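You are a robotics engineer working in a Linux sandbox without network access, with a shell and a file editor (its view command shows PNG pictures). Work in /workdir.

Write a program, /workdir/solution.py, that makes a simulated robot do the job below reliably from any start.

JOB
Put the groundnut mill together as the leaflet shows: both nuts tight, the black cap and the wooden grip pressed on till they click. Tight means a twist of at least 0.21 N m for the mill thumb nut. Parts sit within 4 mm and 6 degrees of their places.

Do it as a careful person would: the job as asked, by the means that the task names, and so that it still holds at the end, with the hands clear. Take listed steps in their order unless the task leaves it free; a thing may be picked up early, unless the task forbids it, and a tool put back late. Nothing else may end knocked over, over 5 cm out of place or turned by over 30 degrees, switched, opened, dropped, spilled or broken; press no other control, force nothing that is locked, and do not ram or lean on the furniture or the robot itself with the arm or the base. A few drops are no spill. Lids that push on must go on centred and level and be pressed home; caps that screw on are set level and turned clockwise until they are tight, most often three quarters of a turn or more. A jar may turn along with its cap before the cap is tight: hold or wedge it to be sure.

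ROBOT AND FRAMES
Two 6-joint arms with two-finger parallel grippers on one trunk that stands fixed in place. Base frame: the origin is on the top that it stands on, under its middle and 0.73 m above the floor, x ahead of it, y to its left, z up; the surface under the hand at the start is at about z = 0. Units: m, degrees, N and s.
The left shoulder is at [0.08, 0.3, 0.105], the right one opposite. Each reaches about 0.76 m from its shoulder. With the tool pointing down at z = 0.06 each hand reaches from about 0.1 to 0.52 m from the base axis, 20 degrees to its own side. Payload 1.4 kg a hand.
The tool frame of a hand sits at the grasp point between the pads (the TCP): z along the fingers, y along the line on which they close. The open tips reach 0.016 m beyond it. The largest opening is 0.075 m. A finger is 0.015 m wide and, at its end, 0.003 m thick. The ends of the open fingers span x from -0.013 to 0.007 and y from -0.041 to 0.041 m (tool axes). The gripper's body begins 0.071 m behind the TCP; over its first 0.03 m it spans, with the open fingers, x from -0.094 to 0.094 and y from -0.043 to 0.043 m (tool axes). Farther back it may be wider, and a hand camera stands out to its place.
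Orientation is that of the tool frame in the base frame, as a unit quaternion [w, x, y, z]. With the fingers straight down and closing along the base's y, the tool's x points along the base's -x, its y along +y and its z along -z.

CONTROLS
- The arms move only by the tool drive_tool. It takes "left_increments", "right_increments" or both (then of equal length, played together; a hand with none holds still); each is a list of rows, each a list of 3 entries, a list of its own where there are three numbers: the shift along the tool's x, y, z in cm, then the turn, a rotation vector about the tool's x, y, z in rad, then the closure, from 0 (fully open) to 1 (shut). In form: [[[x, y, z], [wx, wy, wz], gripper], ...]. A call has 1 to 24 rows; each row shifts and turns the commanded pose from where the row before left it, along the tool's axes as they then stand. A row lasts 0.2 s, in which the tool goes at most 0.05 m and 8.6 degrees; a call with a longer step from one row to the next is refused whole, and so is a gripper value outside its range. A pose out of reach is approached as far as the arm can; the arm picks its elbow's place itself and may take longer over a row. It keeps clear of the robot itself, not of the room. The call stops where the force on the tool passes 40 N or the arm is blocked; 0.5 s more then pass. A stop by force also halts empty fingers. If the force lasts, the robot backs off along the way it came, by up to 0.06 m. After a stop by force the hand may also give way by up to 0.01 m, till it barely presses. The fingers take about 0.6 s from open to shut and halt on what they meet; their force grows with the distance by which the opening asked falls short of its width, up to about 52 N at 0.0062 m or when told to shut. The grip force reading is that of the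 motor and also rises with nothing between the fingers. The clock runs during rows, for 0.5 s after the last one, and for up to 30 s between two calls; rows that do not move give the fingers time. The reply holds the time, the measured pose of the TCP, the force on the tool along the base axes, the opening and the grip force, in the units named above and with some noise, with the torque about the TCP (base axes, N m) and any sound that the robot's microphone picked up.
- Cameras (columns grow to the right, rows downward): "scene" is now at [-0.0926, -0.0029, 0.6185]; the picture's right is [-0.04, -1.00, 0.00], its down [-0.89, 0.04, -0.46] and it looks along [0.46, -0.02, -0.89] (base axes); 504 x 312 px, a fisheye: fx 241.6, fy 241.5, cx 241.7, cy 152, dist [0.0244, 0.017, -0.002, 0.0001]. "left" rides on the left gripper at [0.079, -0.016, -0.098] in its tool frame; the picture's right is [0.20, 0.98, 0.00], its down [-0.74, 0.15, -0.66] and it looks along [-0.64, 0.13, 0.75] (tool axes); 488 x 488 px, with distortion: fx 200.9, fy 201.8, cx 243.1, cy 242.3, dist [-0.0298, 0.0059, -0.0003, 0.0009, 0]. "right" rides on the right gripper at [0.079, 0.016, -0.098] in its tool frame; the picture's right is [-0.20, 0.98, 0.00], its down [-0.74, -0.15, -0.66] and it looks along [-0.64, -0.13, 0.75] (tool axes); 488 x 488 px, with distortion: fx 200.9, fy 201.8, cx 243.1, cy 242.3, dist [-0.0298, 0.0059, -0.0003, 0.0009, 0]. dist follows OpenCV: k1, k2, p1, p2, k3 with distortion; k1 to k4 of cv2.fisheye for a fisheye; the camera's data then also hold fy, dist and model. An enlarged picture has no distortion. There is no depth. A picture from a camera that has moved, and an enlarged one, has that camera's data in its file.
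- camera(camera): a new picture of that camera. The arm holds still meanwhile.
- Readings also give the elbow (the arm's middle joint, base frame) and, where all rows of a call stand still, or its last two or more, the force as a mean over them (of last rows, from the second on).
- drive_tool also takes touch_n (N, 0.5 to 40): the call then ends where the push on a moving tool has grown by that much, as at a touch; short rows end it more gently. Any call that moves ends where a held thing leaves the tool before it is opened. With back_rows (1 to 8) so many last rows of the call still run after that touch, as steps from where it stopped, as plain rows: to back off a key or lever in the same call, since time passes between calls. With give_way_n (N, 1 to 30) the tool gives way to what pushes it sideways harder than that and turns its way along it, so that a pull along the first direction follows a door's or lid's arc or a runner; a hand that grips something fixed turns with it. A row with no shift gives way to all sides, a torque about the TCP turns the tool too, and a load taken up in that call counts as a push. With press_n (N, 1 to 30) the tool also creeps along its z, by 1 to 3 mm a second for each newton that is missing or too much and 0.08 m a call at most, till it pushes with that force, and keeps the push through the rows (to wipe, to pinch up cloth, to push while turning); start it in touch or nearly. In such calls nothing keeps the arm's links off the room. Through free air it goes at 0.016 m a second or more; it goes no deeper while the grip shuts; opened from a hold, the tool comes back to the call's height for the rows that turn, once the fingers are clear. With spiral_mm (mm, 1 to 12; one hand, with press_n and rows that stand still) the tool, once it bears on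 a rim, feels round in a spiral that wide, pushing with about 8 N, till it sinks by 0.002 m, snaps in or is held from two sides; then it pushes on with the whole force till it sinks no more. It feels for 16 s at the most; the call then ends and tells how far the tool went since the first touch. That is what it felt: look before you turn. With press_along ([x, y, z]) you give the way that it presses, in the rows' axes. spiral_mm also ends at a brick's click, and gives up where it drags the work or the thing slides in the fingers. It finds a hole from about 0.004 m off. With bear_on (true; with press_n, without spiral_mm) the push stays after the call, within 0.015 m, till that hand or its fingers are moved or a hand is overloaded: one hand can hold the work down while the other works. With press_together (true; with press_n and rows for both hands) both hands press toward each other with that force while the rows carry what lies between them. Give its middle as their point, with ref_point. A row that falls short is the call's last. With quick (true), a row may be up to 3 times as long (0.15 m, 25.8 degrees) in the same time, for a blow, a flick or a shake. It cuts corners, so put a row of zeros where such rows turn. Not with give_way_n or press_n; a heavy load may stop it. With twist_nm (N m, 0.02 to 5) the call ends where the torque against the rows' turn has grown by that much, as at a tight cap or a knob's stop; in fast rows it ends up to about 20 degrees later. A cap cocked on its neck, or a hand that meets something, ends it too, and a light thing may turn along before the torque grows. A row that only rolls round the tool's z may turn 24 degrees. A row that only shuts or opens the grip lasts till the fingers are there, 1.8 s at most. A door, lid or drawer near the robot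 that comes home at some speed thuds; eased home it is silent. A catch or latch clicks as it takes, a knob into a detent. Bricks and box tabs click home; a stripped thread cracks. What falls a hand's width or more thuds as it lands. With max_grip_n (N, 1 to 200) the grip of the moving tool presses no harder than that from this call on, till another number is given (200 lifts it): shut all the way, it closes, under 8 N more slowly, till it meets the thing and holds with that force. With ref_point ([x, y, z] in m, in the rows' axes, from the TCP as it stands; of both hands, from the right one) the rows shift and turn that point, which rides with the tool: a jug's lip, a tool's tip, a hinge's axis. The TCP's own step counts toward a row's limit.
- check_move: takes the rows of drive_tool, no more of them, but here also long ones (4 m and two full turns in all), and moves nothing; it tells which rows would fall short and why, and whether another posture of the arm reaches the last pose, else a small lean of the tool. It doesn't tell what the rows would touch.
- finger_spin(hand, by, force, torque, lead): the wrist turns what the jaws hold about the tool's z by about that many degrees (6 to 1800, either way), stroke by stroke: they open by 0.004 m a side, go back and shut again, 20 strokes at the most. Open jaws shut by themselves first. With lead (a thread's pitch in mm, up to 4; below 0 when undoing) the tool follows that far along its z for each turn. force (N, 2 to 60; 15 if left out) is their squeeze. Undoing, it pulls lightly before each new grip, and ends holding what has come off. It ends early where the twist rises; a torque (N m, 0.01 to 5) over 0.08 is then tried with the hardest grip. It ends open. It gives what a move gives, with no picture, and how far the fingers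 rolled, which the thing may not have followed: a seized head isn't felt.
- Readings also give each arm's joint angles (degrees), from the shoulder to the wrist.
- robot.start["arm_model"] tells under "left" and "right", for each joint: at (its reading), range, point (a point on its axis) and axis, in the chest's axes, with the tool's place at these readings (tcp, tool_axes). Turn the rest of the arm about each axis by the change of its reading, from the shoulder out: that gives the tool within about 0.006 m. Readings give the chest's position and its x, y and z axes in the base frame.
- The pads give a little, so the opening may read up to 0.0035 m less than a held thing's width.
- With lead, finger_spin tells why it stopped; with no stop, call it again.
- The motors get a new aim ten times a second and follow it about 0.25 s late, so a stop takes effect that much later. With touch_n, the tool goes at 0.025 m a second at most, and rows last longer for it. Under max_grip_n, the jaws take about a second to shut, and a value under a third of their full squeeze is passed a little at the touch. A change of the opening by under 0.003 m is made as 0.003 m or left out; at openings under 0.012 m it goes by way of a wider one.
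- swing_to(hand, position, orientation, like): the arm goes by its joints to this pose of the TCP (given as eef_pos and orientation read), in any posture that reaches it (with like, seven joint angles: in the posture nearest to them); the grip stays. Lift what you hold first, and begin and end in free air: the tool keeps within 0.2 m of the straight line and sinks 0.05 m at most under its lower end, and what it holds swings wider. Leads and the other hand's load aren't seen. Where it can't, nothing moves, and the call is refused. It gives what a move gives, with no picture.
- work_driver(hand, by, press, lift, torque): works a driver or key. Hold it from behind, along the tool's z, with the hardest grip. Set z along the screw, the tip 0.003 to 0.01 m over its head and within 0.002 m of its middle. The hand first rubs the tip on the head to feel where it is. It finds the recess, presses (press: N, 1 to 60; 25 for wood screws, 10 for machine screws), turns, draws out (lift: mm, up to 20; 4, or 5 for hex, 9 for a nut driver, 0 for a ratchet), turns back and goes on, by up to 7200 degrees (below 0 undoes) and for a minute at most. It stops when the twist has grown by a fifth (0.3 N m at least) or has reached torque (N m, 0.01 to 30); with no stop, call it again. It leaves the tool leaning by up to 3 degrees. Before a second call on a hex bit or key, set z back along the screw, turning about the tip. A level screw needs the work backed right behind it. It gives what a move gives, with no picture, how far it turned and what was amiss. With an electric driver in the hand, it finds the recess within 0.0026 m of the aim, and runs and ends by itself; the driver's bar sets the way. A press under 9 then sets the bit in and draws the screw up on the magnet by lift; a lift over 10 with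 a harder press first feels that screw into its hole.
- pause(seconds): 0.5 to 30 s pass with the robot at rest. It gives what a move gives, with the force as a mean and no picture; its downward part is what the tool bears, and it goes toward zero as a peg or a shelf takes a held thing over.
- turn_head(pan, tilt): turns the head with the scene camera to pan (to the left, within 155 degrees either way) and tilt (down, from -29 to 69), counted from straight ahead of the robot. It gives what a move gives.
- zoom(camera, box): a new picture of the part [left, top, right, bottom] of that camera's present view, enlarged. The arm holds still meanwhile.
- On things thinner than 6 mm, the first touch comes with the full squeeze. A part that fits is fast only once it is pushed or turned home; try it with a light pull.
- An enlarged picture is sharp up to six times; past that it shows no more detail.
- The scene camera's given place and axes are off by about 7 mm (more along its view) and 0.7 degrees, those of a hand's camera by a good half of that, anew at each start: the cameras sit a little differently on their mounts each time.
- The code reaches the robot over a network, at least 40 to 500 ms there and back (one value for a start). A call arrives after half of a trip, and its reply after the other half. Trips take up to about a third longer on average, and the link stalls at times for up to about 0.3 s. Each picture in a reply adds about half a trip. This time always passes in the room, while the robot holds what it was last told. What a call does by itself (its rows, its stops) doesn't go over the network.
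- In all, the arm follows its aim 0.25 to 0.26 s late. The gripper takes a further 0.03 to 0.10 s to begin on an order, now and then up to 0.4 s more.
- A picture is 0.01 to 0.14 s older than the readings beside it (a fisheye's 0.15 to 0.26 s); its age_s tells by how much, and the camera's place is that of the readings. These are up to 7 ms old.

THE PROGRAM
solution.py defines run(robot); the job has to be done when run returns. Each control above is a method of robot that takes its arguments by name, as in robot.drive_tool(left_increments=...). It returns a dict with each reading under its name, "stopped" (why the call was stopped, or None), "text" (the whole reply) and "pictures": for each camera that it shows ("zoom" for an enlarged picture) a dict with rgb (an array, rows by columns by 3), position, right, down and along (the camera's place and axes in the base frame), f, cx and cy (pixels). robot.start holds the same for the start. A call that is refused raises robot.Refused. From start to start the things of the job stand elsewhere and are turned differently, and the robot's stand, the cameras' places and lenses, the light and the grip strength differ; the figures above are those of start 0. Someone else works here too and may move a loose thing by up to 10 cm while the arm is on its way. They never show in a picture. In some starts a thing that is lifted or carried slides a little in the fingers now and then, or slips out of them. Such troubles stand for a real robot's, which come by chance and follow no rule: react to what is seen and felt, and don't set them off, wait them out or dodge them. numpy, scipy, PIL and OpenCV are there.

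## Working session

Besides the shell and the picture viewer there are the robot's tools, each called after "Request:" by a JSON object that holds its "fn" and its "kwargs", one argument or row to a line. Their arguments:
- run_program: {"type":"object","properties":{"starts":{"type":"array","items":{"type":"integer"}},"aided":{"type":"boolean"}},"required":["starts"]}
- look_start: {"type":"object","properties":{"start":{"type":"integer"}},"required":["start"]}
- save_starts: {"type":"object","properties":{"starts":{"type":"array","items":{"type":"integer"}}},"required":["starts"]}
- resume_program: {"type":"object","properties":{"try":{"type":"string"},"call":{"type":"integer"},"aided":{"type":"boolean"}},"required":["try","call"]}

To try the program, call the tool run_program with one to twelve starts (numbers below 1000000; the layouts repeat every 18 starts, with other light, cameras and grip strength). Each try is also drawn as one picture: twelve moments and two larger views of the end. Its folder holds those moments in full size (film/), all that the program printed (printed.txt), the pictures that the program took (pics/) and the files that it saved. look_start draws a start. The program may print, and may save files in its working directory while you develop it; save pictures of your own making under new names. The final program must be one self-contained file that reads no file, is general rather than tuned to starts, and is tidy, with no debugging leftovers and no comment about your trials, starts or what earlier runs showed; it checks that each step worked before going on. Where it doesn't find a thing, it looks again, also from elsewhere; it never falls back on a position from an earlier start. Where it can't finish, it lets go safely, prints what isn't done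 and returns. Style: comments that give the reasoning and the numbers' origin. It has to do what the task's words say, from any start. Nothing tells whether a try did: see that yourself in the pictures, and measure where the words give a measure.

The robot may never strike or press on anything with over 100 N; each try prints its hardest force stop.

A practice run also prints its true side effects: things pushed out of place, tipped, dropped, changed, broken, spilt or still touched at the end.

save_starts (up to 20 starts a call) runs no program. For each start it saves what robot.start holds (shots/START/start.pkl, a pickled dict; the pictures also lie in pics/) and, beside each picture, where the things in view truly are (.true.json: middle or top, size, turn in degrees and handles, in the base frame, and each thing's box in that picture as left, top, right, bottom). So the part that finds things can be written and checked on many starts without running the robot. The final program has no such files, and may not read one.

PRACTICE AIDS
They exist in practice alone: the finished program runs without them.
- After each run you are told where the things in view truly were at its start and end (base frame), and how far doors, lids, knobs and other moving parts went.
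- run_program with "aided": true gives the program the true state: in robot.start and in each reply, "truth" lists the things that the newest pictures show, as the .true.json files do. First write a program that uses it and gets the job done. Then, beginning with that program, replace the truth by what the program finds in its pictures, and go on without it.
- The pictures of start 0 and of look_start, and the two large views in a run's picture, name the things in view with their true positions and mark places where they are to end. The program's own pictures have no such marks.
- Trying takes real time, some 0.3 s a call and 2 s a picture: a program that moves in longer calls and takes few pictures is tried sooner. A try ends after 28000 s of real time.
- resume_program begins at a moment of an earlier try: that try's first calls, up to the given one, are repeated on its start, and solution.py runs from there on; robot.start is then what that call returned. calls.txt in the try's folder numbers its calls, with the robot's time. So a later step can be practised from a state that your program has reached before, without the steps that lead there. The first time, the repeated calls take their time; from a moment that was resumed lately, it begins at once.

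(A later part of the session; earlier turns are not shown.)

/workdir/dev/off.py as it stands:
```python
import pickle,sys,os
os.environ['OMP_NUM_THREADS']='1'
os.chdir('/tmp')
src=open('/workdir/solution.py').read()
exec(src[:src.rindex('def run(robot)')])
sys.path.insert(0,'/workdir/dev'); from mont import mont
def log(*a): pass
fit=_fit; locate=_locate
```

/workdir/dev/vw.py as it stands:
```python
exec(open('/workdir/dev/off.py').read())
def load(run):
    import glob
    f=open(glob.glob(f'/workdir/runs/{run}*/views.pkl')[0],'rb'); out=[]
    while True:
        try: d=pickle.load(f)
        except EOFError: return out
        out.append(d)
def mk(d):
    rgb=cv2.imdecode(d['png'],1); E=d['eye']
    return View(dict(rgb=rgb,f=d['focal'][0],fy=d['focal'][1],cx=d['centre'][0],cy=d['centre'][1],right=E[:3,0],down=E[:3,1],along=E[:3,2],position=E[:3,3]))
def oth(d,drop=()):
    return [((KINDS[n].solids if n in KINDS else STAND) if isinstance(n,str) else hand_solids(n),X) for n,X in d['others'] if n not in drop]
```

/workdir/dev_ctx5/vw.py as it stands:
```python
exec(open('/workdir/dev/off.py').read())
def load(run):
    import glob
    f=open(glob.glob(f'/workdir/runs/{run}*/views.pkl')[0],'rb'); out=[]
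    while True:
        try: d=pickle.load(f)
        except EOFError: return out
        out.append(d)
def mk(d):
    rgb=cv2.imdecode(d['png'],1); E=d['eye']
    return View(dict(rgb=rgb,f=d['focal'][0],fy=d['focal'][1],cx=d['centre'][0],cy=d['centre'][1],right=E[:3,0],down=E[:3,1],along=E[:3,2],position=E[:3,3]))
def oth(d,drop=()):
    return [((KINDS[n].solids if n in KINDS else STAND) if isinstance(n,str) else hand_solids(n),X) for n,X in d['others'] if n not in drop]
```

```bash
cd /workdir/dev; cat p8_table.py | sed -n 260,470p; cat p3_models.py
```

```text
    def missing(self, name):
        wanted = 1 if name == "holder" else sum(seat.name == name for seat in SEATS[len(self.fitted):])
        return wanted - len(self.named(name))

    def identify(self, view, colours, low, high, hidden=()):
        """Looks for the missing parts between two corners on the table. Large and brightly
        coloured things come first: they then explain their share of the picture."""
        for name in ("holder", "bowl", "hopper", "crank", "bridge", "nut", "grip", "upper burr",
                     "lower burr", "collar", "worm", "cap", "spindle"):
            count, found = self.missing(name), []
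            # Nothing lies toppled before the work begins. The standing spindle goes with its holder.
            for rest in rests_of(name)[name == "spindle":1 if self.fixtures is None else None] * (count > 0):
                found += [(score, Part(name, T)) for score, T in
                          search(view, colours, KINDS[name], rest, low, high, self.scene() + list(hidden), count)]
            for holder in self.named("holder") * (name == "spindle" and count > 0):
                part = Part(name, shifted(holder.T, 6 * MM * UP))
                support = fit([view], part.kind.solids, part.T, self.scene() + list(hidden), (2 * MM, 1 * DEG))[1]
                found.append((1.2 if self.fixtures is None else 0.6 + 1.5 * support, part))
            for score, part in sorted(((score - self.doubt(part), part) for score, part in found), key=lambda f: -f[0]):
                if score > 0.9 and self.missing(name) > 0 and all(length(p.middle - part.middle) > 0.015 for p in self.loose):
                    self.loose.append(part)

    def doubt(self, part):
        """What speaks against a find: that it was looked for there in vain, or that it
        is toppled, above all where something else has stood from the first."""
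        doubt = 0.25 * sum(part.is_like(other) for other in self.lost)
        if part.toppled:
            doubt += 0.1 if self.fixtures.query(part.middle)[0] > 0.008 else 0.6
        return doubt

    def map_clutter(self, view, colours):
        """Whatever is neither table nor a known thing is taken to be as big as it could
        be: a column on each spot, as high as the picture stays covered above it."""
        links = [([Lathe([(0, -70), (70, -35), (70, 35), (0, 70)])], pose(centre)) for arm in self.arms
                 for centre in np.vstack([arm_balls(arm.linkage, arm.q)[:5], arm.linkage.base])]
        plates = [([box(-55, 55, -125, 125, 0, 20)], pose(arm.linkage.base * [1, 1, 0])) for arm in self.arms]
        known = silhouette(view, self.scene() + links + plates, 5) | colours.blank
        spots = grid(BENCH[0] - [0, 0.1], BENCH[1] + 0.08, 0.008)
        on_table = view.pick(colours.table & ~colours.blank, view.project(spots), False)
        # The table ends at the first wide gap in its green; the rail beyond it mirrors some, too.
        rows, counts = np.unique(spots[on_table & (spots[:, 0] > 0.2) & (spots[:, 1] > 0), 1], return_counts=True)
        rows = rows[counts > 4]
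        self.left_edge = float(rows[np.argmax(np.r_[np.diff(rows), 1] > 0.04)])
        strange = cv2.morphologyEx((~colours.table & ~known).astype(np.uint8), cv2.MORPH_OPEN, np.ones((3, 3))) > 0
        spots = spots[spots[:, 1] < self.left_edge - 0.012]
        # Well behind the stand there are only the leaflets, which lean back by 25 degrees or so.
        lean = np.where(spots[:, 0] > self.stand[0, 3] + 0.16, np.tan(18 * DEG), 0)
        columns = spots[:, None] + np.arange(0, 0.28, 0.008)[:, None] * (UP + lean[:, None, None] * [1, 0, 0])
        pixels = view.project(columns)
        covered = view.pick(strange, pixels, False)
        standing = np.cumprod(covered | ~view.inside(pixels) | view.pick(known, pixels, True), 1) > 0
        standing &= np.cumsum(covered[:, ::-1] | ~view.inside(pixels)[:, ::-1], 1)[:, ::-1] > 0
        self.clutter = columns[standing & covered[:, :1]]

    # ---- moving

    def load_points(self, arm):
        return self.hold.point(skin_of(self.hold.part.kind.solids, 0.012)) if self.hold and self.hold.arm is arm else None

    def travel(self, arm, goal, gap=None):
        """Takes the arm through free air to a tool pose or to joint angles. Empty
        fingers get the given `gap`: if it is narrower before, and else afterwards."""
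        goal = arm.joints(goal) if np.ndim(goal) == 2 else goal
        if arm.linkage.slack(goal) < 0:
            raise Trouble(f"a pose is out of the {arm.side} arm's reach")
        if is_tucked(arm):
            self.sweep(arm, tucking(arm)[::-1])
        load, nodes = self.load_points(arm), [arm.q, goal]
        gap = arm.gap if gap is None or load is not None else gap
        if self.stand is not None:
            nodes = self.space(arm).route(arm, goal, min(arm.opening, gap or WIDEST), load)
        self.sweep(arm, nodes, min(gap, arm.gap))
        arm.set_gap(gap)

    def sweep(self, arm, nodes, gap=None):
        """Takes the joints from node to node, easing in and out of each leg."""
        path = []
        for a, b in zip(nodes, nodes[1:]):
            step = inverse(arm.tools(a)) @ arm.tools(b)
            count = int(max(length(step[:3, 3]) / 0.028, np.abs(b - a).max() / (5 * DEG))) + 3
            path += [a + (b - a) * (1 - np.cos(np.pi * (n + 1) / count)) / 2 for n in range(count)]
        stopped = arm.follow(path, gap)
        if stopped:
            raise Trouble(f"the {arm.side} arm was stopped on its way: {stopped}")
        arm.aim = arm.q + np.clip(arm.aim - arm.q, -arm.SAG, arm.SAG)

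    def park(self, arm, tucked=False):
        if not is_parked(arm):
            self.travel(arm, PARK)
        if tucked and not is_tucked(arm):
            self.sweep(arm, tucking(arm))

    def vantage(self, arm, room):
        """Goes to a place, `room` clear of things, from which the hand's camera sees the whole mill."""
        heading = np.arctan2(*(self.stand[:2, 3] - arm.linkage.base[:2])[::-1])
        back = np.array([np.cos(heading), np.sin(heading), 0])
        views = np.array([pose(self.stand[:3, 3] - d * back + z * UP, hand_axes(heading, t * DEG))
                          for d in (0.07, 0.11, 0.15, 0.2, 0.25, 0.31) for z, t in ((0.26, 32), (0.22, 25), (0.17, 18))])
        q = arm.joints(views)
        gap = max(arm.gap, 0.04)  # it looks between the fingers, too
        free = np.minimum(self.space(arm).clearance(arm, np.nan_to_num(q), gap, self.load_points(arm)), room)
        self.travel(arm, views[np.argmax(np.where(arm.linkage.slack(q) > 4 * DEG, free, -1))], gap)

    def bring_out(self, arm, part=None):
        """Only one arm is out at a time. Its first move is to get its bearings."""
        self.park(self.other(arm), part and at_foot(self.other(arm), part))
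        if arm.at_mill is None:
            self.vantage(arm, 0.04)
            self.get_bearings(arm)
        arm.is_at(*arm.at_mill)

    def centre_frame(self):
        """The head camera's given place is some 10 mm off, and so is all that it has seen. What both
        arms find when they get their bearings is that error; it matters close to the robot itself."""
        for arm in self.arms:
            with contextlib.suppress(Trouble):
                self.bring_out(arm)
        sighted = [arm for arm in self.arms if arm.at_mill]
        by = pose(-sum(arm.drift / len(sighted) for arm in sighted) * np.array([1, 1, 0]))
        self.stand, self.head.eye, self.clutter = by @ self.stand, by @ self.head.eye, carry(by, self.clutter)
        self.fixtures, self.left_edge = cKDTree(self.clutter), self.left_edge + by[1, 3]
        for part in self.loose:
            part.T = by @ part.T
        for arm in sighted:
            arm.sightings = [(q, by @ T, errors) for q, T, errors in arm.sightings]
            arm.at_mill = by @ arm.at_mill[0], arm.at_mill[1]
            arm.is_at(*arm.at_mill)

    def stand_in_view(self, arm, tool):
        """The share of the stand that lies within the 100 degrees of the hand's camera."""
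        return np.mean(unit(carry(inverse(tool @ arm.mount) @ self.stand, STAND_SKIN))[:, 2] > np.cos(50 * DEG))

    def get_bearings(self, arm, also=()):
        """Corrects the arm's readings by how its camera sees the stand and the parts that sit firmly on it.
        A true fit has a support of 0.5 to 0.7, a false one about 0.3. Returns the picture, which shows `also` too."""
        # From a level hand, or one over the crank, little but the top of the mill shows.
        top = arm.tool[2, 2] > -0.6 or self.stand_in_view(arm, arm.tool) < 0.12
        firm = [p for p in self.parts(self.loose)
                if p.name in ("bowl", "hopper", "bridge") + ("nut", "collar", "crank", "cap", "grip") * bool(top)]
        mill = STAND + [Placed(p.kind.solids, inverse(self.stand) @ p.T) for p in firm]
        rest = [(p.kind.solids, p.T) for p in self.parts(firm)]
        guess, found = (arm.tool, arm.q), []
        for roll in (None, 0, -5, 5)[arm.at_mill is None:]:
            arm.is_at(*guess)
            view = arm.look(np.vstack([carry(self.stand, hull_of(mill) * (1.1 if roll is None else 1.5))]
                                      + [carry(T, hull_of(solids)) for solids, T in self.load() + list(also)]))
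            for attempt in range(5):
                others, before = rest + [arm.hand()] + self.load(), arm.tool
                if roll is not None and not attempt:
                    start = turned_about(self.stand, view.eye[:3, 2] * roll * DEG, self.stand[:3, 3] + 0.08 * UP)
                    T, support = locate(view, mill, start, others, (0.025, 5 * DEG), 0.036, wide=True)
                else:
                    T, support = locate(view, mill, self.stand, others, (6 * MM, 1.5 * DEG), 0.012,
                                        carry(inverse(self.stand), before[:3, 3]))
                arm.is_at(self.stand @ inverse(T) @ before)
                view.eye = arm.tool @ arm.mount
                if length((arm.tool - before)[:3, 3]) < 3 * MM:
                    break
            support *= min(len(visible_edges(view, mill, self.stand, others)[0]) / 100, 1)  # few edges fit anywhere
            found.append((support, arm.tool, view))
            if support > 0.52:
                break
        support, tool, view = max(found, key=lambda f: f[0])
        self.blind = self.blind + 1 if support < 0.42 else 0
        if self.blind:
            arm.is_at(*guess)
            arm.at_mill = None
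            raise Trouble(f"the {arm.side} hand's camera does not make out the stand")
        arm.is_at(tool)
        arm.learn(2 * MM, 0.5 * DEG)
        arm.at_mill = arm.tool, arm.q
        return view

    def look_around(self, name):
        """Searches for a part with the hands' cameras: first where the head cannot see,
        and near where it was last. Each look takes in a patch beyond the fingertips."""
        spots = grid(BENCH[0], (BENCH[1][0], self.left_edge), 0.025) + 0.01 * UP
        spots = spots[cKDTree(carry(self.stand, STAND_SKIN)).query(spots)[0] > 0.012]

        def in_sight(eye, points):
            return first_hit(self.scene(), eye, unit(points - eye)) > np.linalg.norm(points - eye, axis=1)
        last = [p.middle for p in self.lost if p.name == name][-1:] or [self.stand[:3, 3]]
        odds = np.exp(-np.linalg.norm((spots - last[0])[:, :2], axis=1) / 0.12)
        odds[in_sight(self.head.eye[:3, 3], spots)] *= 0.2
        looks = []
        for arm in self.arms:
            tools = spread_out(arm, (0.17, 0.24, 0.31, 0.38, 0.45), ((0.08, 0), (0.13, 5), (0.19, 15)), (-50, 0, 50))
            # Each search draws other places to look from.
            tools = tools[(arm.linkage.slack(arm.joints(tools)) > 5 * DEG) & (np.random.random(len(tools)) < 0.6)]
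            for tool in tools[self.space(arm).clearance(arm, arm.joints(tools), WIDEST) > 0.02]:
                eye = carry(tool, arm.mount[:3, 3])
                seen = np.flatnonzero((unit(spots - eye) @ tool[:3, :3] @ unit([-0.6, 0, 0.8]) > np.cos(24 * DEG))
                                      & (np.linalg.norm(spots - eye, axis=1) < 0.42))
                looks.append((arm, tool, seen[in_sight(eye, spots[seen])]))
        for _ in range(12):
            arm, tool, seen = max(looks, key=lambda look: odds[look[2]].sum())
            odds[seen] *= 0.15
            self.bring_out(arm)
            self.travel(arm, tool, WIDEST)
            view = arm.look(around(spots[seen], 0.02))
            self.identify(view, Colours(view), spots[seen].min(0) - 0.02, spots[seen].max(0) + 0.02, [arm.hand()])
            if self.named(name):
                return
        raise Trouble(f"the {name} does not show")


# ----------------------------------------------------------------------------
# The mill's parts (mm), measured in enlarged pictures. Each stands on z = 0.
# ----------------------------------------------------------------------------
POST, PIN = 72, 94  # how far the posts and the crank's pin are from the spindle

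STAND = [box(-99.5, 99.5, -64.8, 64.8, 3.5, 20.6, "wood"),
         prism(rounded(89.8, 51.3, 18.2), 20.6, 30, "red", posts=False),
         Lathe([(14.8, 30), (14.8, 60.5, 0), (13.8, 61.5), (6.9, 61.5), (5.3, 60.4), (5.3, 30, 0)], colour="red")]
for end in (-POST, POST):
    STAND += [Lathe([(9.3, 30), (7.7, 38, 0), (7.7, 120.2), (0, 120.2)], (end, 0), "red"),
              Lathe([(4.5, 120.2), (4.5, 152.5, 0), (3.95, 152.6, 0), (3.95, 177, 0), (3, 178), (0, 178)], (end, 0))]

HOLDER = [box(-40, 40, -35, 35, 0, 45, "wood")]

MODELS = {
    "bowl": [Lathe([(50.9, 0), (56.1, 33, 0), (56.4, 34), (52.8, 34), (48.3, 3.6), (18.5, 3.6), (18.5, 22.3),
                    (16.4, 22.3), (16.4, 0)], colour="light")],
    "spindle": [Lathe([(3.5, 0, 0), (5, 1.5), (5, 160), (0, 160)]),
                Lathe([(3.5, 176, 0), (3.5, 184.3, 0), (2, 187), (0, 187)]), prism(hexagon(8.5), 160, 174.2),
                Block(np.c_[hexagon(8.5), [174.2] * 6], np.c_[hexagon(6.6), [176] * 6])],
    "lower burr": [Lathe([(27.9, 0), (27.9, 15), (5.5, 15), (5.5, 0)], colour="dark")],
    "upper burr": [Lathe([(5.5, 0), (27.9, 0), (27.9, 15), (13, 15), (13, 19), (11, 21), (5.5, 21), (5.5, 0, 0)],
                         colour="light")],
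    "worm": [Lathe([(7.3, 0), (9.5, 0), (9.5, 34), (5.6, 34), (5.6, 1.7), (7.3, 0, 0)], colour="light"),
             Lathe([(9.5, 3, 0), (12.1, 5, 0), (12.1, 27, 0), (9.5, 30, 0)], colour="light", outline=False)],
    "hopper": [Lathe([(23.5, 0), (52.9, 34.1), (52.9, 46), (49.3, 46), (49.3, 34.2), (21, 0)], colour="red")],
    "bridge": [box(-62, -10, -7.1, 7.1, 0.6, 13.3, "light"), box(10, 62, -7.1, 7.1, 0.6, 13.3, "light")],
    "nut": [Lathe([(5.3, 0), (8.7, 0), (8.7, 6, 0), (14.7, 6), (14.7, 18.2, 0), (14, 19), (4, 19), (4, 1.3),
                   (5.3, 0, 0)], colour="gold")],
    "collar": [Lathe([(6.8, 0), (11, 0), (11, 30), (6.8, 30), (5.4, 28.6), (5.4, 1.4), (6.8, 0, 0)], colour="light")],
    "crank": [Lathe([(12.3, 0), (12.3, 14.3), (4.6, 14.3), (4.6, 0, 0)], colour="red"),
              box(11, 83, -6.8, 6.8, 0.7, 10.6, "red"),
              Lathe([(0, 0), (12, 0), (12, 14.5), (0, 14.5)], (PIN, 0), "red"),
              Lathe([(4, 14.5), (4, 38.3, 0), (2.3, 41), (0, 41)], (PIN, 0))],
    "cap": [Lathe([(0, 0), (11, 0), (11, 16), (6.5, 19.7, 0), (0, 20)], colour="dark")],
    "grip": [Lathe([(0, 0), (11.2, 0, 0), (12, 1), (12, 28, 0), (14.4, 42, 0), (12.2, 54.3, 0), (8, 56, 0),
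                    (0, 56)], colour="wood")],
}
for end in (-1, 1):
    MODELS["hopper"] += [Lathe([(5.2, 26), (11, 26), (11, 52), (5.2, 52), (5.2, 26.1, 0)], (end * POST, 0), "red"),
                         box(*sorted([end * 51, end * 62]), -5.4, 5.4, 35, 46, "red")]
for x, bore in ((-POST, 5.3), (0, 5.9), (POST, 5.3)):
    MODELS["bridge"].append(Lathe([(12, 0), (12, 14), (bore, 14), (bore, 0)], (x, 0), "light"))


def hand_solids(opening):
    """What of its own hand the hand camera sees, a little oversize (tool axes)."""
    solids = [box(-94, 13, -52, 52, -101, -62)]
    for s in (-1, 1):
        def section(x0, x1, thick, z):
            y = s * (opening / MM / 2 - 0.6)
            return [(x0, y, z), (x1, y, z), (x1, y + s * thick, z), (x0, y + s * min(thick, 9), z)]
        knuckle = section(-18, 8.5, 7, -5)
        solids += [Block(section(-2, 8, 4, 17), knuckle), Block(knuckle, section(-62, 11, 28, -62))]
    return solids


class Kind:
    """A sort of part. period is the turn about its axis after which it looks the
    same (0 for a round part); shade is a grey's (cool, bright), see Colours."""

    def __init__(self, name, solids, colour, period=0.0, shade=None, bore=None):
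        self.name, self.solids, self.colour = name, solids, colour
        self.period, self.shade = period, shade
        self.bore = bore and [Lathe([bore, (bore[0], bore[1] - 1, 0)])]
        hull = hull_of(solids)
        self.middle = (hull.min(0) + hull.max(0)) / 2
        self.size = float(np.max(hull.max(0) - self.middle))
        self.skin = skin_of(solids, 4 * MM)
        # Points of the main colour: a few well within the part, many on its skin, and its corners.
        painted = [s for s in solids if s.colour == colour] or solids
        skins = [(skin_of([s], self.size / 3), s.hull().mean(0)) for s in painted]
        self.core = np.vstack([skin + 3 * MM * unit(middle - skin) for skin, middle in skins])
        self.patch = skin_of(painted, self.size / 8)
        self.corners = hull_of(painted)[ConvexHull(hull_of(painted)).vertices]


KINDS = {k.name: k for k in [
    Kind("plate", STAND[1:3], "red", np.pi), Kind("holder", HOLDER, "wood", np.pi),
    Kind("bowl", MODELS["bowl"], "light", shade=(0.11, 0.0)),
    Kind("spindle", MODELS["spindle"], "light"),
    Kind("lower burr", MODELS["lower burr"], "dark", shade=(0.2, -0.5), bore=(5.5, 15)),
    Kind("upper burr", MODELS["upper burr"], "light", shade=(0.19, 0.05), bore=(5.5, 21)),
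    Kind("worm", MODELS["worm"], "light", shade=(0.17, -0.1)),
    Kind("hopper", MODELS["hopper"], "red", np.pi),
    Kind("bridge", MODELS["bridge"], "light", np.pi, shade=(0.19, 0.05)),
    Kind("nut", MODELS["nut"], "gold"),
    Kind("collar", MODELS["collar"], "light", shade=(0.09, 0.2)),
    Kind("crank", MODELS["crank"], "red", 2 * np.pi),
    Kind("cap", MODELS["cap"], "dark", shade=(0.19, -0.75)),
    Kind("grip", MODELS["grip"], "wood")]}
```

```bash
cd /workdir/dev; grep -n -E "HANDLE|FORK|heard|TROUBLE|saved|RISE" ../runs/046_start68/log.txt | tail -32 | cut -c1-230; echo; grep -n -E "HANDLE|FORK|heard|TROUBLE|saved|RISE" ../runs/046_start60/log.txt | tail -22 | cut -c1-250
```

```text
1991:[787]   RISE collar 0.6 sup 0.38 TRUE [404, 272, 175] yaw -172 tilt 0
1993:[788] #### saved 10 cpu 269
2106:[826]   RISE crank -1.3 sup 0.61 TRUE [356, 272, 207] yaw 177 tilt 5
2107:[826] #### saved 11 cpu 286
2181:[852]    drive l 3  [402.3 270.4 219.4] F [-4  0 12] M [ 0.    0.08 -0.05] o 20.7 g 60  heard: snap
2195:[857]   RISE cap 0.5 sup 0.62 TRUE [403, 271, 216] yaw -43 tilt 1
2196:[857] #### saved 12 cpu 292
2207:[860]   HANDLE [39.67 -2.26 21.3 ] [  1.67   1.33 -92.23] [358, 273, 209] yaw 178 tilt 2
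2208:[860] FORK left 22 astray -93 head 30 tilt 46
2260:[883]   HANDLE [-26.56 -95.09  62.21] [ -0.07   2.3  -14.44] [392, 224, 209] yaw -102 tilt 2
2261:[883] FORK left 5 astray -12 head -60 tilt 38
2304:[901]   HANDLE [-42.32 -93.64  73.23] [-0.1   2.48 -2.14] [402, 223, 209] yaw -91 tilt 2
2358:[923]   HANDLE [-123.38  -53.23  122.49] [ 0.21  2.22 -1.22] [402, 223, 209] yaw -91 tilt 2
2485:[971]   HANDLE [-40.8  -93.81  71.98] [-0.06  2.59 -3.7 ] [401, 223, 209] yaw -93 tilt 3
2492:[973]   RISE grip 0.1 sup 0.85 TRUE [398, 175, 231] yaw -162 tilt 3
2503:[976]   HANDLE [-42.15 -94.85  70.95] [ 0.05  2.57 -4.01] [401, 223, 209] yaw -93 tilt 3
2521:[982]   HANDLE [ 3.13  8.11 58.89] [-0.27  2.79 -2.52] [401, 223, 209] yaw -93 tilt 3
2536:[988]   HANDLE [-0.06  2.12 48.87] [-0.21  2.82 -2.56] [401, 223, 209] yaw -93 tilt 3
2547:[992]   HANDLE [ 0.9   0.56 37.42] [-0.16  2.77 -2.6 ] [401, 223, 209] yaw -93 tilt 3
2556:[995]   HANDLE [ 0.59  0.08 28.11] [-0.17  2.81 -2.56] [401, 223, 209] yaw -93 tilt 3
2565:[998]   HANDLE [ 0.94 -1.21 17.15] [-0.14  3.   -2.39] [401, 223, 209] yaw -92 tilt 3
2574:[1001]   HANDLE [ 1.1  -1.04 10.82] [-0.12  2.95 -2.35] [401, 223, 209] yaw -92 tilt 3
2578:[1003]    drive r 1  [413.2 167.4 214.4] F [-2 -3  2] M [-0.04  0.11  0.03] o 70.3 g 60  heard: snap
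2586:[1005]   HANDLE [ 0.03 -0.73 10.23] [-0.   2.6 -2.5] [401, 223, 209] yaw -92 tilt 2
2595:[1008]   HANDLE [ 0.04 -0.67 10.24] [ 0.5   2.76 -2.49] [402, 224, 209] yaw -92 tilt 2
2604:[1011]   HANDLE [-0.05 -0.65 10.35] [ 0.73  2.89 -2.44] [403, 225, 209] yaw -92 tilt 2
2605:[1012]    drive r 3  [420.3 167.8 213.9] F [ -8 -10   2] M [-0.04  0.16  0.2 ] o 70.3 g 60  heard: pop
2607:[1013]    drive r 1  [419.5 167.8 214.6] F [-1  0  0] M [ 0.   -0.02  0.  ] o 75.1 g 0  heard: snap
2625:[1019]   HANDLE [-115.99  -45.91  125.98] [0.38 2.14 1.58] [405, 223, 209] yaw -88 tilt 2
2626:[1019] FORK left 2 astray 3 head -60 tilt 46
2684:[1043]   HANDLE [-44.82 -87.95  72.42] [ 0.21  2.38 -2.69] [402, 223, 209] yaw -92 tilt 2
2685:[1043] #### saved 13 cpu 364

1889:[705]   RISE cap 0.3 sup 0.61 TRUE [403, 71, 216] yaw -157 tilt 1
1890:[705] #### saved 12 cpu 152
1901:[708]   HANDLE [-30.42 -23.69  63.41] [  0.68   1.71 -29.16] [381, 31, 209] yaw -119 tilt 2
1902:[708] FORK right 9 astray -29 head 75 tilt 46
1946:[727]   HANDLE [-13.27 -66.47  55.72] [0.46 2.52 0.1 ] [404, 24, 209] yaw -90 tilt 2
2083:[778]   HANDLE [-14.78 -62.26  59.1 ] [ 1.1   3.06 -1.48] [403, 24, 209] yaw -92 tilt 2
2090:[780]   RISE grip -0.5 sup 0.88 TRUE [401, -24, 231] yaw 177 tilt 2
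2101:[783]   HANDLE [-13.94 -63.19  51.78] [ 1.18  3.07 -1.54] [403, 24, 209] yaw -92 tilt 2
2116:[789]   HANDLE [-1.    2.27 71.21] [-0.16  2.9  -2.25] [403, 24, 209] yaw -92 tilt 2
2127:[793]   HANDLE [ 0.25 -0.32 49.92] [-0.19  3.09 -2.32] [403, 24, 209] yaw -92 tilt 2
2138:[797]   HANDLE [ 1.34  0.5  36.9 ] [-0.21  2.85 -2.42] [403, 24, 209] yaw -92 tilt 2
2147:[800]   HANDLE [-1.37 -0.29 28.09] [-0.01  2.35 -2.42] [403, 24, 209] yaw -92 tilt 2
2156:[803]   HANDLE [ 0.81  1.42 18.74] [ 0.42  1.76 -2.18] [403, 25, 209] yaw -92 tilt 2
2165:[806]   HANDLE [ 1.72 -0.69  9.71] [ 0.25  2.09 -2.03] [403, 24, 209] yaw -92 tilt 2
2169:[808]    drive r 1  [408.5 -29.9 214.4] F [-1 -1 -3] M [-0.01 -0.09  0.02] o 70.6 g 58  heard: snap
2177:[810]   HANDLE [ 0.66 -0.59  9.62] [-0.06  2.01 -2.11] [403, 24, 209] yaw -92 tilt 2
2186:[813]   HANDLE [ 0.65 -0.56  9.67] [ 0.02  2.09 -2.13] [404, 25, 209] yaw -92 tilt 2
2196:[817]   HANDLE [ 0.66 -0.59  9.66] [ 0.47  2.33 -1.59] [405, 25, 209] yaw -91 tilt 2
2197:[818]    drive r 3  [412.9 -29.7 213.7] F [-8 -3  1] M [-0.09  0.12  0.09] o 70.6 g 58  heard: pop
2199:[819]    drive r 1  [412.6 -29.7 213.6] F [-5 -1  0] M [ 0.   -0.01 -0.01] o 74.9 g 0  heard: snap
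2217:[825]   HANDLE [-26.15 -64.56  66.68] [1.12 2.2  1.16] [406, 25, 209] yaw -90 tilt 2
2218:[825] #### saved 13 cpu 215
```

```bash
cd /workdir/dev; ls ../runs/046_start60 | grep -v '^f0' | grep -v head | head -30; cat ../runs/046_start60/printed.txt | head; cat t93.py; cat plan17.py
```

```text
calls.txt
film
film.png
log.txt
pics
printed.txt
solution.py
state_1.pkl
state_10.pkl
state_11.pkl
state_12.pkl
state_13.pkl
state_2.pkl
state_3.pkl
state_4.pkl
state_5.pkl
state_6.pkl
state_7.pkl
state_8.pkl
state_9.pkl
views.pkl
The mill is together.
exec(open('vw.py').read())
class R: pass
J=unpack(pickle.load(open('/workdir/runs/046_start58/state_9.pkl','rb')),R(),Assembler)
arm=J.arms[1]; part=J.named('collar')[0]
print(arm.drift*1000, J.arms[0].drift*1000, J.arms[0].offsets/DEG)
arm.offsets=np.array([0.36,0.33,0.01,3.3,-2.13,-0.63])*DEG; arm.drift=np.array([6.05,1.82,-3.85])*MM; arm.bias=np.eye(4)
sp=J.space(arm,[part])
for h in (160,150):
  g=Grasp((0,0,19),0,43,22)
  for up in (34,25,15,0):
    T=shifted(upright(part.T[:3,3],h*DEG)@g.tool,up*MM*UP); q=arm.joints(T[None])
    c=hand_centres(arm.linkage.tool(q),WIDEST)[0]
    d=np.array([from_line(c,a,b)-HAND[:,3]-r for a,b,r in sp.rods]); i,j=np.unravel_index(d.argmin(),d.shape)
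    print(h,up,arm.linkage.tool(q)[0,:3,3]*1000,'guard %.1f'%(d.min()*1000),'rod',i,'ball',HAND[j]*1000,'per rod',np.round(d.min(1)[:2]*1000,1),'clear',sp.clearance(arm,q,g.gap)*1000)
for a in J.arms:
  sp=J.space(a,[part])
  for z,depth in ((19,None),(22,10),(25,12)):
    gs=[Grasp((0,0,z),0,t,22,depth=depth) for t in (34,43,50,56,62,70)]
    m,s=J.pick_merits(sp,a,'collar',part.T,gs); print(a.side,z,depth,np.round(m,2),[round(yaw_of(x)/DEG) for x in s])
# offline: survey + plan every layout with teleporting arms
exec(open('/workdir/dev/off.py').read())
import json, glob, time, multiprocessing as mp
cv2.setNumThreads(1)
ALL=[0,1,2,3,4,6,7,8,9,10,11,12,13,14,15,16,17]
class Fake:
    def __init__(s,n): s.start=pickle.load(open(f'/workdir/shots/{n}/start.pkl','rb'))
def make(n):
    L=pickle.load(open(glob.glob(f'/workdir/runs/00[89]_start{n}/log.pkl')[0],'rb'))
    J=Assembler(Fake(n))
    J.head=View(L['wide']); J.head_view=lambda p=None: View(stitched(L['tiles']),J.head.eye)
    for a in J.arms: a.q=PARK.copy()
    J.survey()
    if os.environ.get('SEED'):
        rng=np.random.default_rng([n,int(os.environ['SEED'])])
        tr=json.load(open(f'/workdir/shots/{n}/pics/000_scene.true.json'))['things']
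        ds=[np.array(t['centre'][:2])-p.middle[:2] for t in tr for p in J.loose if NAMES.get(p.name)==t['name'] and p.name!='nut']
        by=pose(np.r_[np.median(ds,0)+rng.normal(0,0.003,2),0])
        J.stand,J.head.eye,J.clutter=by@J.stand,by@J.head.eye,carry(by,J.clutter); J.left_edge+=by[1,3]; J.fixtures=cKDTree(J.clutter)
        for p in J.loose: p.T=by@p.T
        for a in J.arms: a.offsets=rng.normal(0,[.3,.3,.3,2,2,3])*DEG; a.drift=rng.normal(0,0.003,3)
    return J
f = lambda T: 'h%.0f t%.0f' % (np.arctan2(-T[0, 1], T[1, 1]) / DEG, np.arccos(-T[2, 2]) / DEG)
def go(J,arm,goal,gap):
    if is_tucked(arm): arm.q=PARK.copy()
    goal=arm.joints(goal) if np.ndim(goal)==2 else goal
    nodes=J.space(arm).route(arm,goal,gap,J.load_points(arm)); arm.q=goal; return len(nodes)
def do(J,part,m,out):
    t=time.time(); arm=m.arm; other=J.arms[arm is J.arms[0]]; legs=[]
    try:
        if not is_parked(other): legs.append(go(J,other,PARK,WIDEST))
        if at_foot(other,part): other.q=tucking(other)[-1]; legs.append(' TUCK')
        part.T=m.source; way=approach(part.name,m.grasp,part.T)
        legs.append(go(J,arm,shifted(part.T@m.grasp.start,1.3*way),m.grasp.gap))
        J.hold=Hold(arm,part,m.grasp,inverse(m.grasp.tool)); arm.q=arm.joints(shifted(part.T@m.grasp.start,0.058*UP))
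        if m.seat:
            legs.append(go(J,arm,J.hold.tool_for(m.at(m.seat.top+15*MM,m.twist)),m.grasp.width))
        else:
            legs.append(go(J,arm,J.hold.tool_for(shifted(m.target,0.035*UP)),m.grasp.width))
    except Trouble as e: legs.append('!! '+str(e))
    if m.seat:
        part.T=m.at(m.seat.height); J.loose.remove(part); J.fitted.append(part); arm.q=arm.joints(m.at(m.seat.top+12*MM,m.twist)@m.grasp.tool)
    else:
        part.T=settled(part.name,m.target); part.reach=1.0; part.staged+=1; arm.q=arm.joints(shifted(m.target@m.grasp.tool,approach(part.name,m.grasp,m.target)))
    J.hold=None
    if m.merit<0.35 or not m.seat or part.name in('grip','crank') or any(isinstance(l,str) for l in legs): out.append(f"{part.name[:7]}:{arm.side[0]}{'' if m.seat else '>'}{' '+f(m.target@m.grasp.tool) if m.seat and part.name in('grip',) else ''}{' skew%.0f'%(length(turn_of(inverse(m.grasp.start)@m.grasp.tool))/DEG) if np.abs(m.grasp.start-m.grasp.tool).max()>1e-6 else ''} {m.merit:.2f}"+''.join(l for l in legs if isinstance(l,str))+(' (%.0fs)'%(time.time()-t) if time.time()-t>5 else ''))
def job(n):
    out=[]; t0=time.process_time()
    try:
        J=make(n); out.append('missing %s'%[k for k in KINDS if k!='plate' and J.missing(k)>0])
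        for step in range(13):
            J.daring=0.0; tries=0
            if step==2 and J.missing('grip'): J.loose.append(Part('grip',pickle.load(open('/workdir/runs/029_start0/state_12.pkl','rb'))['loose'][-1][1])); print(J.loose[-1].middle)
            for part,m in iter(J.early_move,None): out.append('EARLY'); do(J,part,m,out)
            while len(J.fitted)==step:
                part=J.named(SEATS[step].name)[0]
                try: m=J.choose_move(part,step)
                except Trouble:
                    out.append('DARING'); tries+=1
                    if tries>2: raise
                    continue
                do(J,part,m,out)
            if step==CAP:
                while abs(J.astray)>2.5*DEG:
                    a,tools=J.best_fork(32,8); out+=['fork %s %.0f'%(a.side[0],J.astray/DEG)]*bool(abs(J.astray)>0.15)
                    hub=J.fitted[CRANK].T[:3,3]; J.fitted[CRANK].T=turned_about(J.fitted[CRANK].T,swing(*((T[:3,3]-hub)*[1,1,0] for T in tools[[0,-1]])),hub)
            if step==9: J.fitted[1].T=upright(J.fitted[1].T[:3,3],np.random.default_rng(n).uniform(0,1.05))
            if SEATS[step].name=='nut':
                a,tools=J.widest_swivel(J.fitted[step]); out+=[f'swivel {a.side[0]} {len(tools)*7}']*(len(tools)<10)
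        J.fitted[CRANK].T=J.stand@DROOPING; a,c=J.best_clamp()
        J.fitted[CRANK].T=turned_about(J.fitted[CRANK].T,0.1*UP,J.stand[:3,3]); b,tools=J.best_fork(57,28.4)
        o=J.arms[a is J.arms[0]]
        go(J,o,PARK,WIDEST); go(J,a,J.stand @ DROOPING @ c @ pose((0, 0, -0.06)),WIDEST)
    except Exception as e: out.append('FAIL '+str(e))
    _print(n,'cpu %.0f'%(time.process_time()-t0),' | '.join(out),flush=True)
if __name__=='__main__':
    mp.Pool(2).map(job,[int(a) for a in sys.argv[1:]] or ALL,1)
```

```bash
cd /workdir/dev; sed -n 2600,2690p ../runs/046_start68/log.txt | grep -v "  sag" | cut -c1-200
```

```text
[1011]     see_handle peg sup 0.55 d [0.46 0.21 0.08] r [ 0.12 -0.23  0.04]
[1011]     see_handle peg sup 0.55 d [0.14 2.21 0.01] r [ 0.26 -0.69  0.49]
[1011]     see_handle peg sup 0.32 d [ 1.78 -2.66 -0.06] r [ 0.09 -0.4   2.43]
[1011]     see_handle peg sup 0.55 d [0.13 2.17 0.01] r [ 0.28 -0.68 -5.48]
[1011]   HANDLE [-0.05 -0.65 10.35] [ 0.73  2.89 -2.44] [403, 225, 209] yaw -92 tilt 2
[1012]    drive r 3  [420.3 167.8 213.9] F [ -8 -10   2] M [-0.04  0.16  0.2 ] o 70.3 g 60  heard: pop
[1013]    drive r 1  [419.5 167.8 214.6] F [-1  0  0] M [ 0.   -0.02  0.  ] o 75.1 g 0  heard: snap
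[1014]    drive r 2  [424.7 166.5 212.6] F [-6 -4  2] M [-0.08  0.06  0.04] o 75.1 g 0  
[1015]    drive r 7  [421.8 122.8 208.8] F [ 4  5 -2] M [ 0.02 -0.05 -0.02] o 75.1 g 0  
[1016]    drive r 24  [348.4 108.7 231.1] F [-4 -6 -5] M [ 0.04 -0.12  0.09] o 75.1 g 0  
[1017]    drive r 10  [286.2  52.5 259. ] F [-4 -6 -6] M [ 0.08 -0.04  0.1 ] o 75.1 g 0  
[1017] travel right q [57. 66. 32. 93.  0. -1.] t 5.1
[1018]     get_bearings stand sup 0.62 d [-3.01 -2.7  -3.14] r [-0.45  0.13  0.49]
[1018]     get_bearings stand sup 0.65 d [-0.16 -0.15 -0.04] r [ 0.03 -0.01 -0.02]
[1018]    learn right [-0.02 -0.18  0.51 -3.08 -1.23  1.27] [-8.68  0.18  3.81] [-0.13 -0.12  0.11]
[1019]     see_handle peg sup 0.60 d [ 1.75 -1.14 -0.7 ] r [-0.74  0.2   4.07]
[1019]     see_handle peg sup 0.60 d [ 1.77  0.95 -0.64] r [-0.48 -0.4   4.23]
[1019]     see_handle peg sup 0.18 d [-0.55 -2.72  0.83] r [ 0.84 -0.91 -0.95]
[1019]     see_handle peg sup 0.60 d [ 1.76  1.   -0.64] r [-0.45 -0.42 -1.74]
[1019]   HANDLE [-115.99  -45.91  125.98] [0.38 2.14 1.58] [405, 223, 209] yaw -88 tilt 2
[1019] FORK left 2 astray 3 head -60 tilt 46
[1020]    drive r 23  [ 299.5 -296.3  529.7] F [ 1  0 -1] M [ 0.01  0.11 -0.03] o 75.1 g 0  
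[1020] travel right q [  1. 131.  77.  39.  -1.   0.] t 4.2
[1021]    drive l 20  [401.6 185.3 286.5] F [-1  0  1] M [ 0.04 -0.04  0.09] o 42.2 g 0  
[1022]    drive l 1  [401.6 184.8 284.8] F [2 1 2] M [ 0.06 -0.02  0.06] o 51.1 g 0  
[1022] travel left q [ -6.  84.  54.  89. -37.  37.] t 3.7
[1023]     get_bearings stand sup 0.56 d [-0.87 -5.11  0.25] r [ 0.88 -0.08 -0.96]
[1023]     get_bearings stand sup 0.56 d [-0.01 -0.01 -0.02] r [ 0.   -0.01 -0.01]
[1023]    learn left [-0.69  0.12  0.24 -0.86  0.99  3.88] [7.67 1.09 2.78] [-0.23 -0.75 -1.08]
[1024]    drive l 3  [405.5 177.4 267.3] F [5 1 4] M [-0.07  0.14  0.  ] o 51.1 g 0  
[1025]    drive l 2  [401.3 177.1 266.4] F [4 2 5] M [-0.07 -0.04  0.02] o 51.1 g 0  
[1026]    drive l 2  [401.2 176.7 266.1] F [0 0 0] M [-0.06 -0.03  0.02] o 51.1 g 0  
[1027]    drive l 2  [401.8 176.1 267.5] F [-5  1 -5] M [-0.09 -0.05 -0.03] o 51.1 g 0  
[1028]     get_bearings stand sup 0.53 d [ 0.26 -0.33 -0.55] r [-0.03  0.18 -0.06]
[1028]    learn left [-0.69  0.13  0.24 -0.85  0.98  3.89] [7.45 1.35 3.25] [-0.39 -0.81 -1.01]
[1029]    drive l 3  [406.  175.6 247.9] F [6 0 4] M [0.09 0.06 0.02] o 51.1 g 0  
[1030]    drive l 2  [404.2 176.1 247.6] F [6 1 4] M [0.   0.06 0.02] o 51.1 g 0  
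[1031]    drive l 2  [403.3 175.8 248.2] F [6 0 4] M [ 0.04  0.06 -0.05] o 51.1 g 0  
[1032]     get_bearings stand sup 0.55 d [0.09 0.71 0.8 ] r [-0.19  0.07  0.22]
[1032]    learn left [-0.64  0.13  0.25 -0.86  0.95  3.91] [7.23 0.45 2.47] [-0.32 -0.66 -0.73]
[1033]    drive l 2  [403.5 176.5 248.2] F [3 0 1] M [0.03 0.09 0.  ] o 51.1 g 0  
[1034]    drive l 3 {'touch_n': 20} [395.  177.1 248.4] F [-1 -1 -3] M [ 0.06 -0.11  0.02] o 31.1 g 0  
[1035]    drive l 2  [395.5 177.  249.3] F [-6 -1 -5] M [ 0.08 -0.12  0.  ] o 31.1 g 0  
[1036]    drive l 2  [399.6 176.8 250.1] F [2 0 4] M [0.09 0.12 0.07] o 31.1 g 0  
[1037]    drive l 2  [398.3 176.8 247.3] F [6 0 4] M [0.06 0.07 0.08] o 31.1 g 0  
[1038]    drive l 2  [398.3 176.8 247.3] F [ 6 -1  4] M [0.08 0.12 0.1 ] o 31.1 g 0  
[1039]    drive l 1  [398.3 177.2 248. ] F [5 0 5] M [0.05 0.08 0.05] o 51.1 g 0  
[1040]    drive l 5  [395.6 177.4 283. ] F [-5  0 -6] M [ 0.06 -0.04  0.  ] o 51.1 g 0  
[1041]    drive l 15  [335.  269.8 257.9] F [ 3 -1  4] M [-0.07 -0.03 -0.13] o 51.1 g 0  
[1041] travel left q [ -5. 100.  71.  89.  -1.  -4.] t 2.3
[1042]     get_bearings stand sup 0.69 d [ 0.66  5.51 -0.49] r [-0.1  -0.48  0.84]
[1042]     get_bearings stand sup 0.70 d [-0.07  0.05  0.09] r [-0.02 -0.01  0.01]
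[1042]    learn left [-0.63  0.13  0.25 -0.86  0.95  3.92] [ 6.6  -5.14  2.82] [ 0.05 -0.16  0.02]
[1043]     see_handle peg sup 0.66 d [ 0.12 -0.13  0.8 ] r [ 0.26  0.25 -1.3 ]
[1043]     see_handle peg sup 0.65 d [1.21 0.97 0.43] r [-0.07  0.07 -1.86]
[1043]     see_handle peg sup 0.65 d [1.63 0.94 0.35] r [-0.11  0.04  3.87]
[1043]     see_handle peg sup 0.65 d [0.71 1.02 0.52] r [-0.03  0.12 -7.57]
[1043]   HANDLE [-44.82 -87.95  72.42] [ 0.21  2.38 -2.69] [402, 223, 209] yaw -92 tilt 2
[1043] #### saved 13 cpu 364
[1044]    drive l 19  [298.5 302.2 532.7] F [ 0 -2 -3] M [-0.04  0.11  0.05] o 51.1 g 0  
[1044] travel left q [ -0. 130.  75.  40.   1.   1.] t 2.5
```

```bash
cd /workdir/runs; for r in 046_start* 04[0-5]_start*; do [ -f $r/log.txt ] || continue; echo "$r: $(grep -o 'heard:.*' $r/log.txt | sed 's/heard: //' | tr '\n' ' ' | cut -c1-150) | $(grep -E 'HANDLE|FORK' $r/log.txt | tail -3 | sed -E 's/.*HANDLE \[[^]]*\] //; s/.*FORK/FORK/' | tr '\n' ';' | cut -c1-200)"; done
```

```text
046_start55: snap snap  | [-1.51  1.7  -3.03] [354, -24, 210] yaw -93 tilt 2;[-1.4   1.77 -2.7 ] [355, -24, 210] yaw -93 tilt 2;[0.7  2.73 2.35] [357, -27, 209] yaw -88 tilt 3;
046_start56: snap snap  | [-0.78  2.01  3.02] [407, 24, 209] yaw -87 tilt 2;[-0.93  1.91  2.65] [406, 24, 209] yaw -88 tilt 2;[ 0.88  2.75 -0.24] [404, 24, 209] yaw -90 tilt 2;
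046_start57: snap snap  | [0.01 2.16 2.94] [407, 73, 209] yaw -87 tilt 2;[-0.12  1.95  2.3 ] [406, 73, 209] yaw -88 tilt 2;[0.61 2.92 2.25] [406, 73, 209] yaw -88 tilt 3;
046_start58:  | 
046_start60: snap snap pop snap  | [ 0.02  2.09 -2.13] [404, 25, 209] yaw -92 tilt 2;[ 0.47  2.33 -1.59] [405, 25, 209] yaw -91 tilt 2;[1.12 2.2  1.16] [406, 25, 209] yaw -90 tilt 2;
046_start61:  | 
046_start63: snap snap  | [-0.2   3.12  0.25] [355, -26, 209] yaw -90 tilt 2;[-0.18  2.13  0.05] [357, -25, 210] yaw -89 tilt 2;[1.25 2.73 1.39] [357, -26, 209] yaw -89 tilt 2;
046_start67: snap snap  | [-0.28  2.62  1.03] [406, 73, 209] yaw -89 tilt 2;[-0.47  2.44  0.74] [405, 73, 209] yaw -89 tilt 2;[1.06 3.26 1.26] [405, 73, 209] yaw -90 tilt 3;
046_start68: thud  snap snap pop snap  | [0.38 2.14 1.58] [405, 223, 209] yaw -88 tilt 2;FORK left 2 astray 3 head -60 tilt 46;[ 0.21  2.38 -2.69] [402, 223, 209] yaw -92 tilt 2;
046_start69: snap snap  | [-0.6   2.48  2.29] [407, 23, 209] yaw -88 tilt 2;[-0.8   2.51  1.9 ] [406, 23, 209] yaw -89 tilt 2;[0.86 2.91 0.36] [405, 23, 209] yaw -90 tilt 3;
046_start70: snap snap  | [ 0.61  2.84 -1.18] [404, 225, 209] yaw -91 tilt 2;[ 0.12  2.61 -0.13] [405, 225, 209] yaw -90 tilt 2;[-0.28  2.79 -0.47] [405, 222, 209] yaw -90 tilt 3;
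046_start71: snap snap  | [-0.75  2.82 -0.52] [406, 23, 209] yaw -91 tilt 2;[-1.17  2.6  -0.56] [406, 24, 209] yaw -91 tilt 2;[ 0.84  2.56 -0.16] [406, 23, 209] yaw -91 tilt 2;
040_start29: snap, pop snap  | [0.17 3.47 0.79] [407, -28, 209] yaw -89 tilt 3;[-0.2   3.75  0.95] [407, -28, 208] yaw -89 tilt 3;[0.81 4.22 1.  ] [406, -28, 208] yaw -90 tilt 4;
041_start21: snap snap  | [-0.48  3.41  0.59] [405, 72, 209] yaw -90 tilt 3;[-0.38  2.56  0.54] [406, 73, 209] yaw -90 tilt 3;[0.89 3.5  1.32] [406, 72, 209] yaw -90 tilt 3;
041_start26: snap snap  | [0.62 2.63 1.56] [405, 23, 209] yaw -88 tilt 3;[-0.38  2.31  1.69] [406, 24, 209] yaw -88 tilt 2;[0.85 3.13 2.18] [405, 23, 209] yaw -88 tilt 3;
041_start28: snap snap  | [-1.08  2.51 -0.41] [405, 224, 209] yaw -91 tilt 2;[-1.67  2.03 -0.46] [406, 225, 210] yaw -91 tilt 1;[-0.69  2.46 -1.8 ] [405, 223, 209] yaw -91 tilt 3;
041_start34: snap snap  | [-0.26  3.34  4.92] [425, 244, 208] yaw -93 tilt 3;[-0.21  3.26  4.76] [424, 244, 209] yaw -93 tilt 3;[0.45 2.3  5.05] [424, 244, 209] yaw -93 tilt 2;
041_start36: snap snap  | [0.08 2.45 0.94] [353, -27, 209] yaw -90 tilt 3;[0.07 2.49 1.67] [354, -27, 209] yaw -89 tilt 3;[0.33 2.65 0.88] [354, -27, 209] yaw -89 tilt 3;
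041_start43: snap snap  | [-0.43  2.61 -0.06] [405, 24, 209] yaw -90 tilt 2;[-0.64  2.37 -0.15] [405, 24, 209] yaw -90 tilt 2;[0.61 2.93 0.12] [404, 24, 209] yaw -90 tilt 2;
041_start47: snap thud snap  | [-0.76  2.45  3.93] [409, -26, 209] yaw -87 tilt 2;[-1.06  2.58  3.68] [410, -26, 209] yaw -87 tilt 3;[0.44 2.95 2.97] [407, -27, 209] yaw -88 tilt 3;
041_start48: snap snap  | [-0.23  2.46 -1.2 ] [405, 23, 209] yaw -92 tilt 2;[-0.23  2.23 -0.63] [405, 24, 209] yaw -91 tilt 2;[ 0.55  2.82 -0.37] [405, 23, 209] yaw -91 tilt 3;
041_start50: snap snap  | FORK left 2 astray -3 head -60 tilt 46;[ 0.84  2.36 -2.59] [402, 222, 209] yaw -91 tilt 3;FORK left 2 astray -2 head -60 tilt 46;
041_start53:  | 
042_start53: snap pop snap snap  | [-0.18  5.26 -0.09] [405, 21, 207] yaw -90 tilt 5;[0.91 5.6  0.07] [406, 21, 207] yaw -90 tilt 5;[0.59 2.46 1.1 ] [408, 22, 209] yaw -88 tilt 3;
043_start53:  | 
044_start50: snap  | [0.65 2.45 0.23] [404, 224, 209] yaw -89 tilt 2;[0.75 2.45 0.52] [404, 224, 209] yaw -89 tilt 2;[0.08 2.72 0.97] [405, 222, 209] yaw -89 tilt 3;
045_start34: snap snap  | [0.21 1.51 1.52] [405, 224, 209] yaw -89 tilt 2;[0.38 1.52 1.43] [405, 224, 209] yaw -89 tilt 2;[0.15 2.2  0.15] [405, 223, 209] yaw -90 tilt 3;
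```

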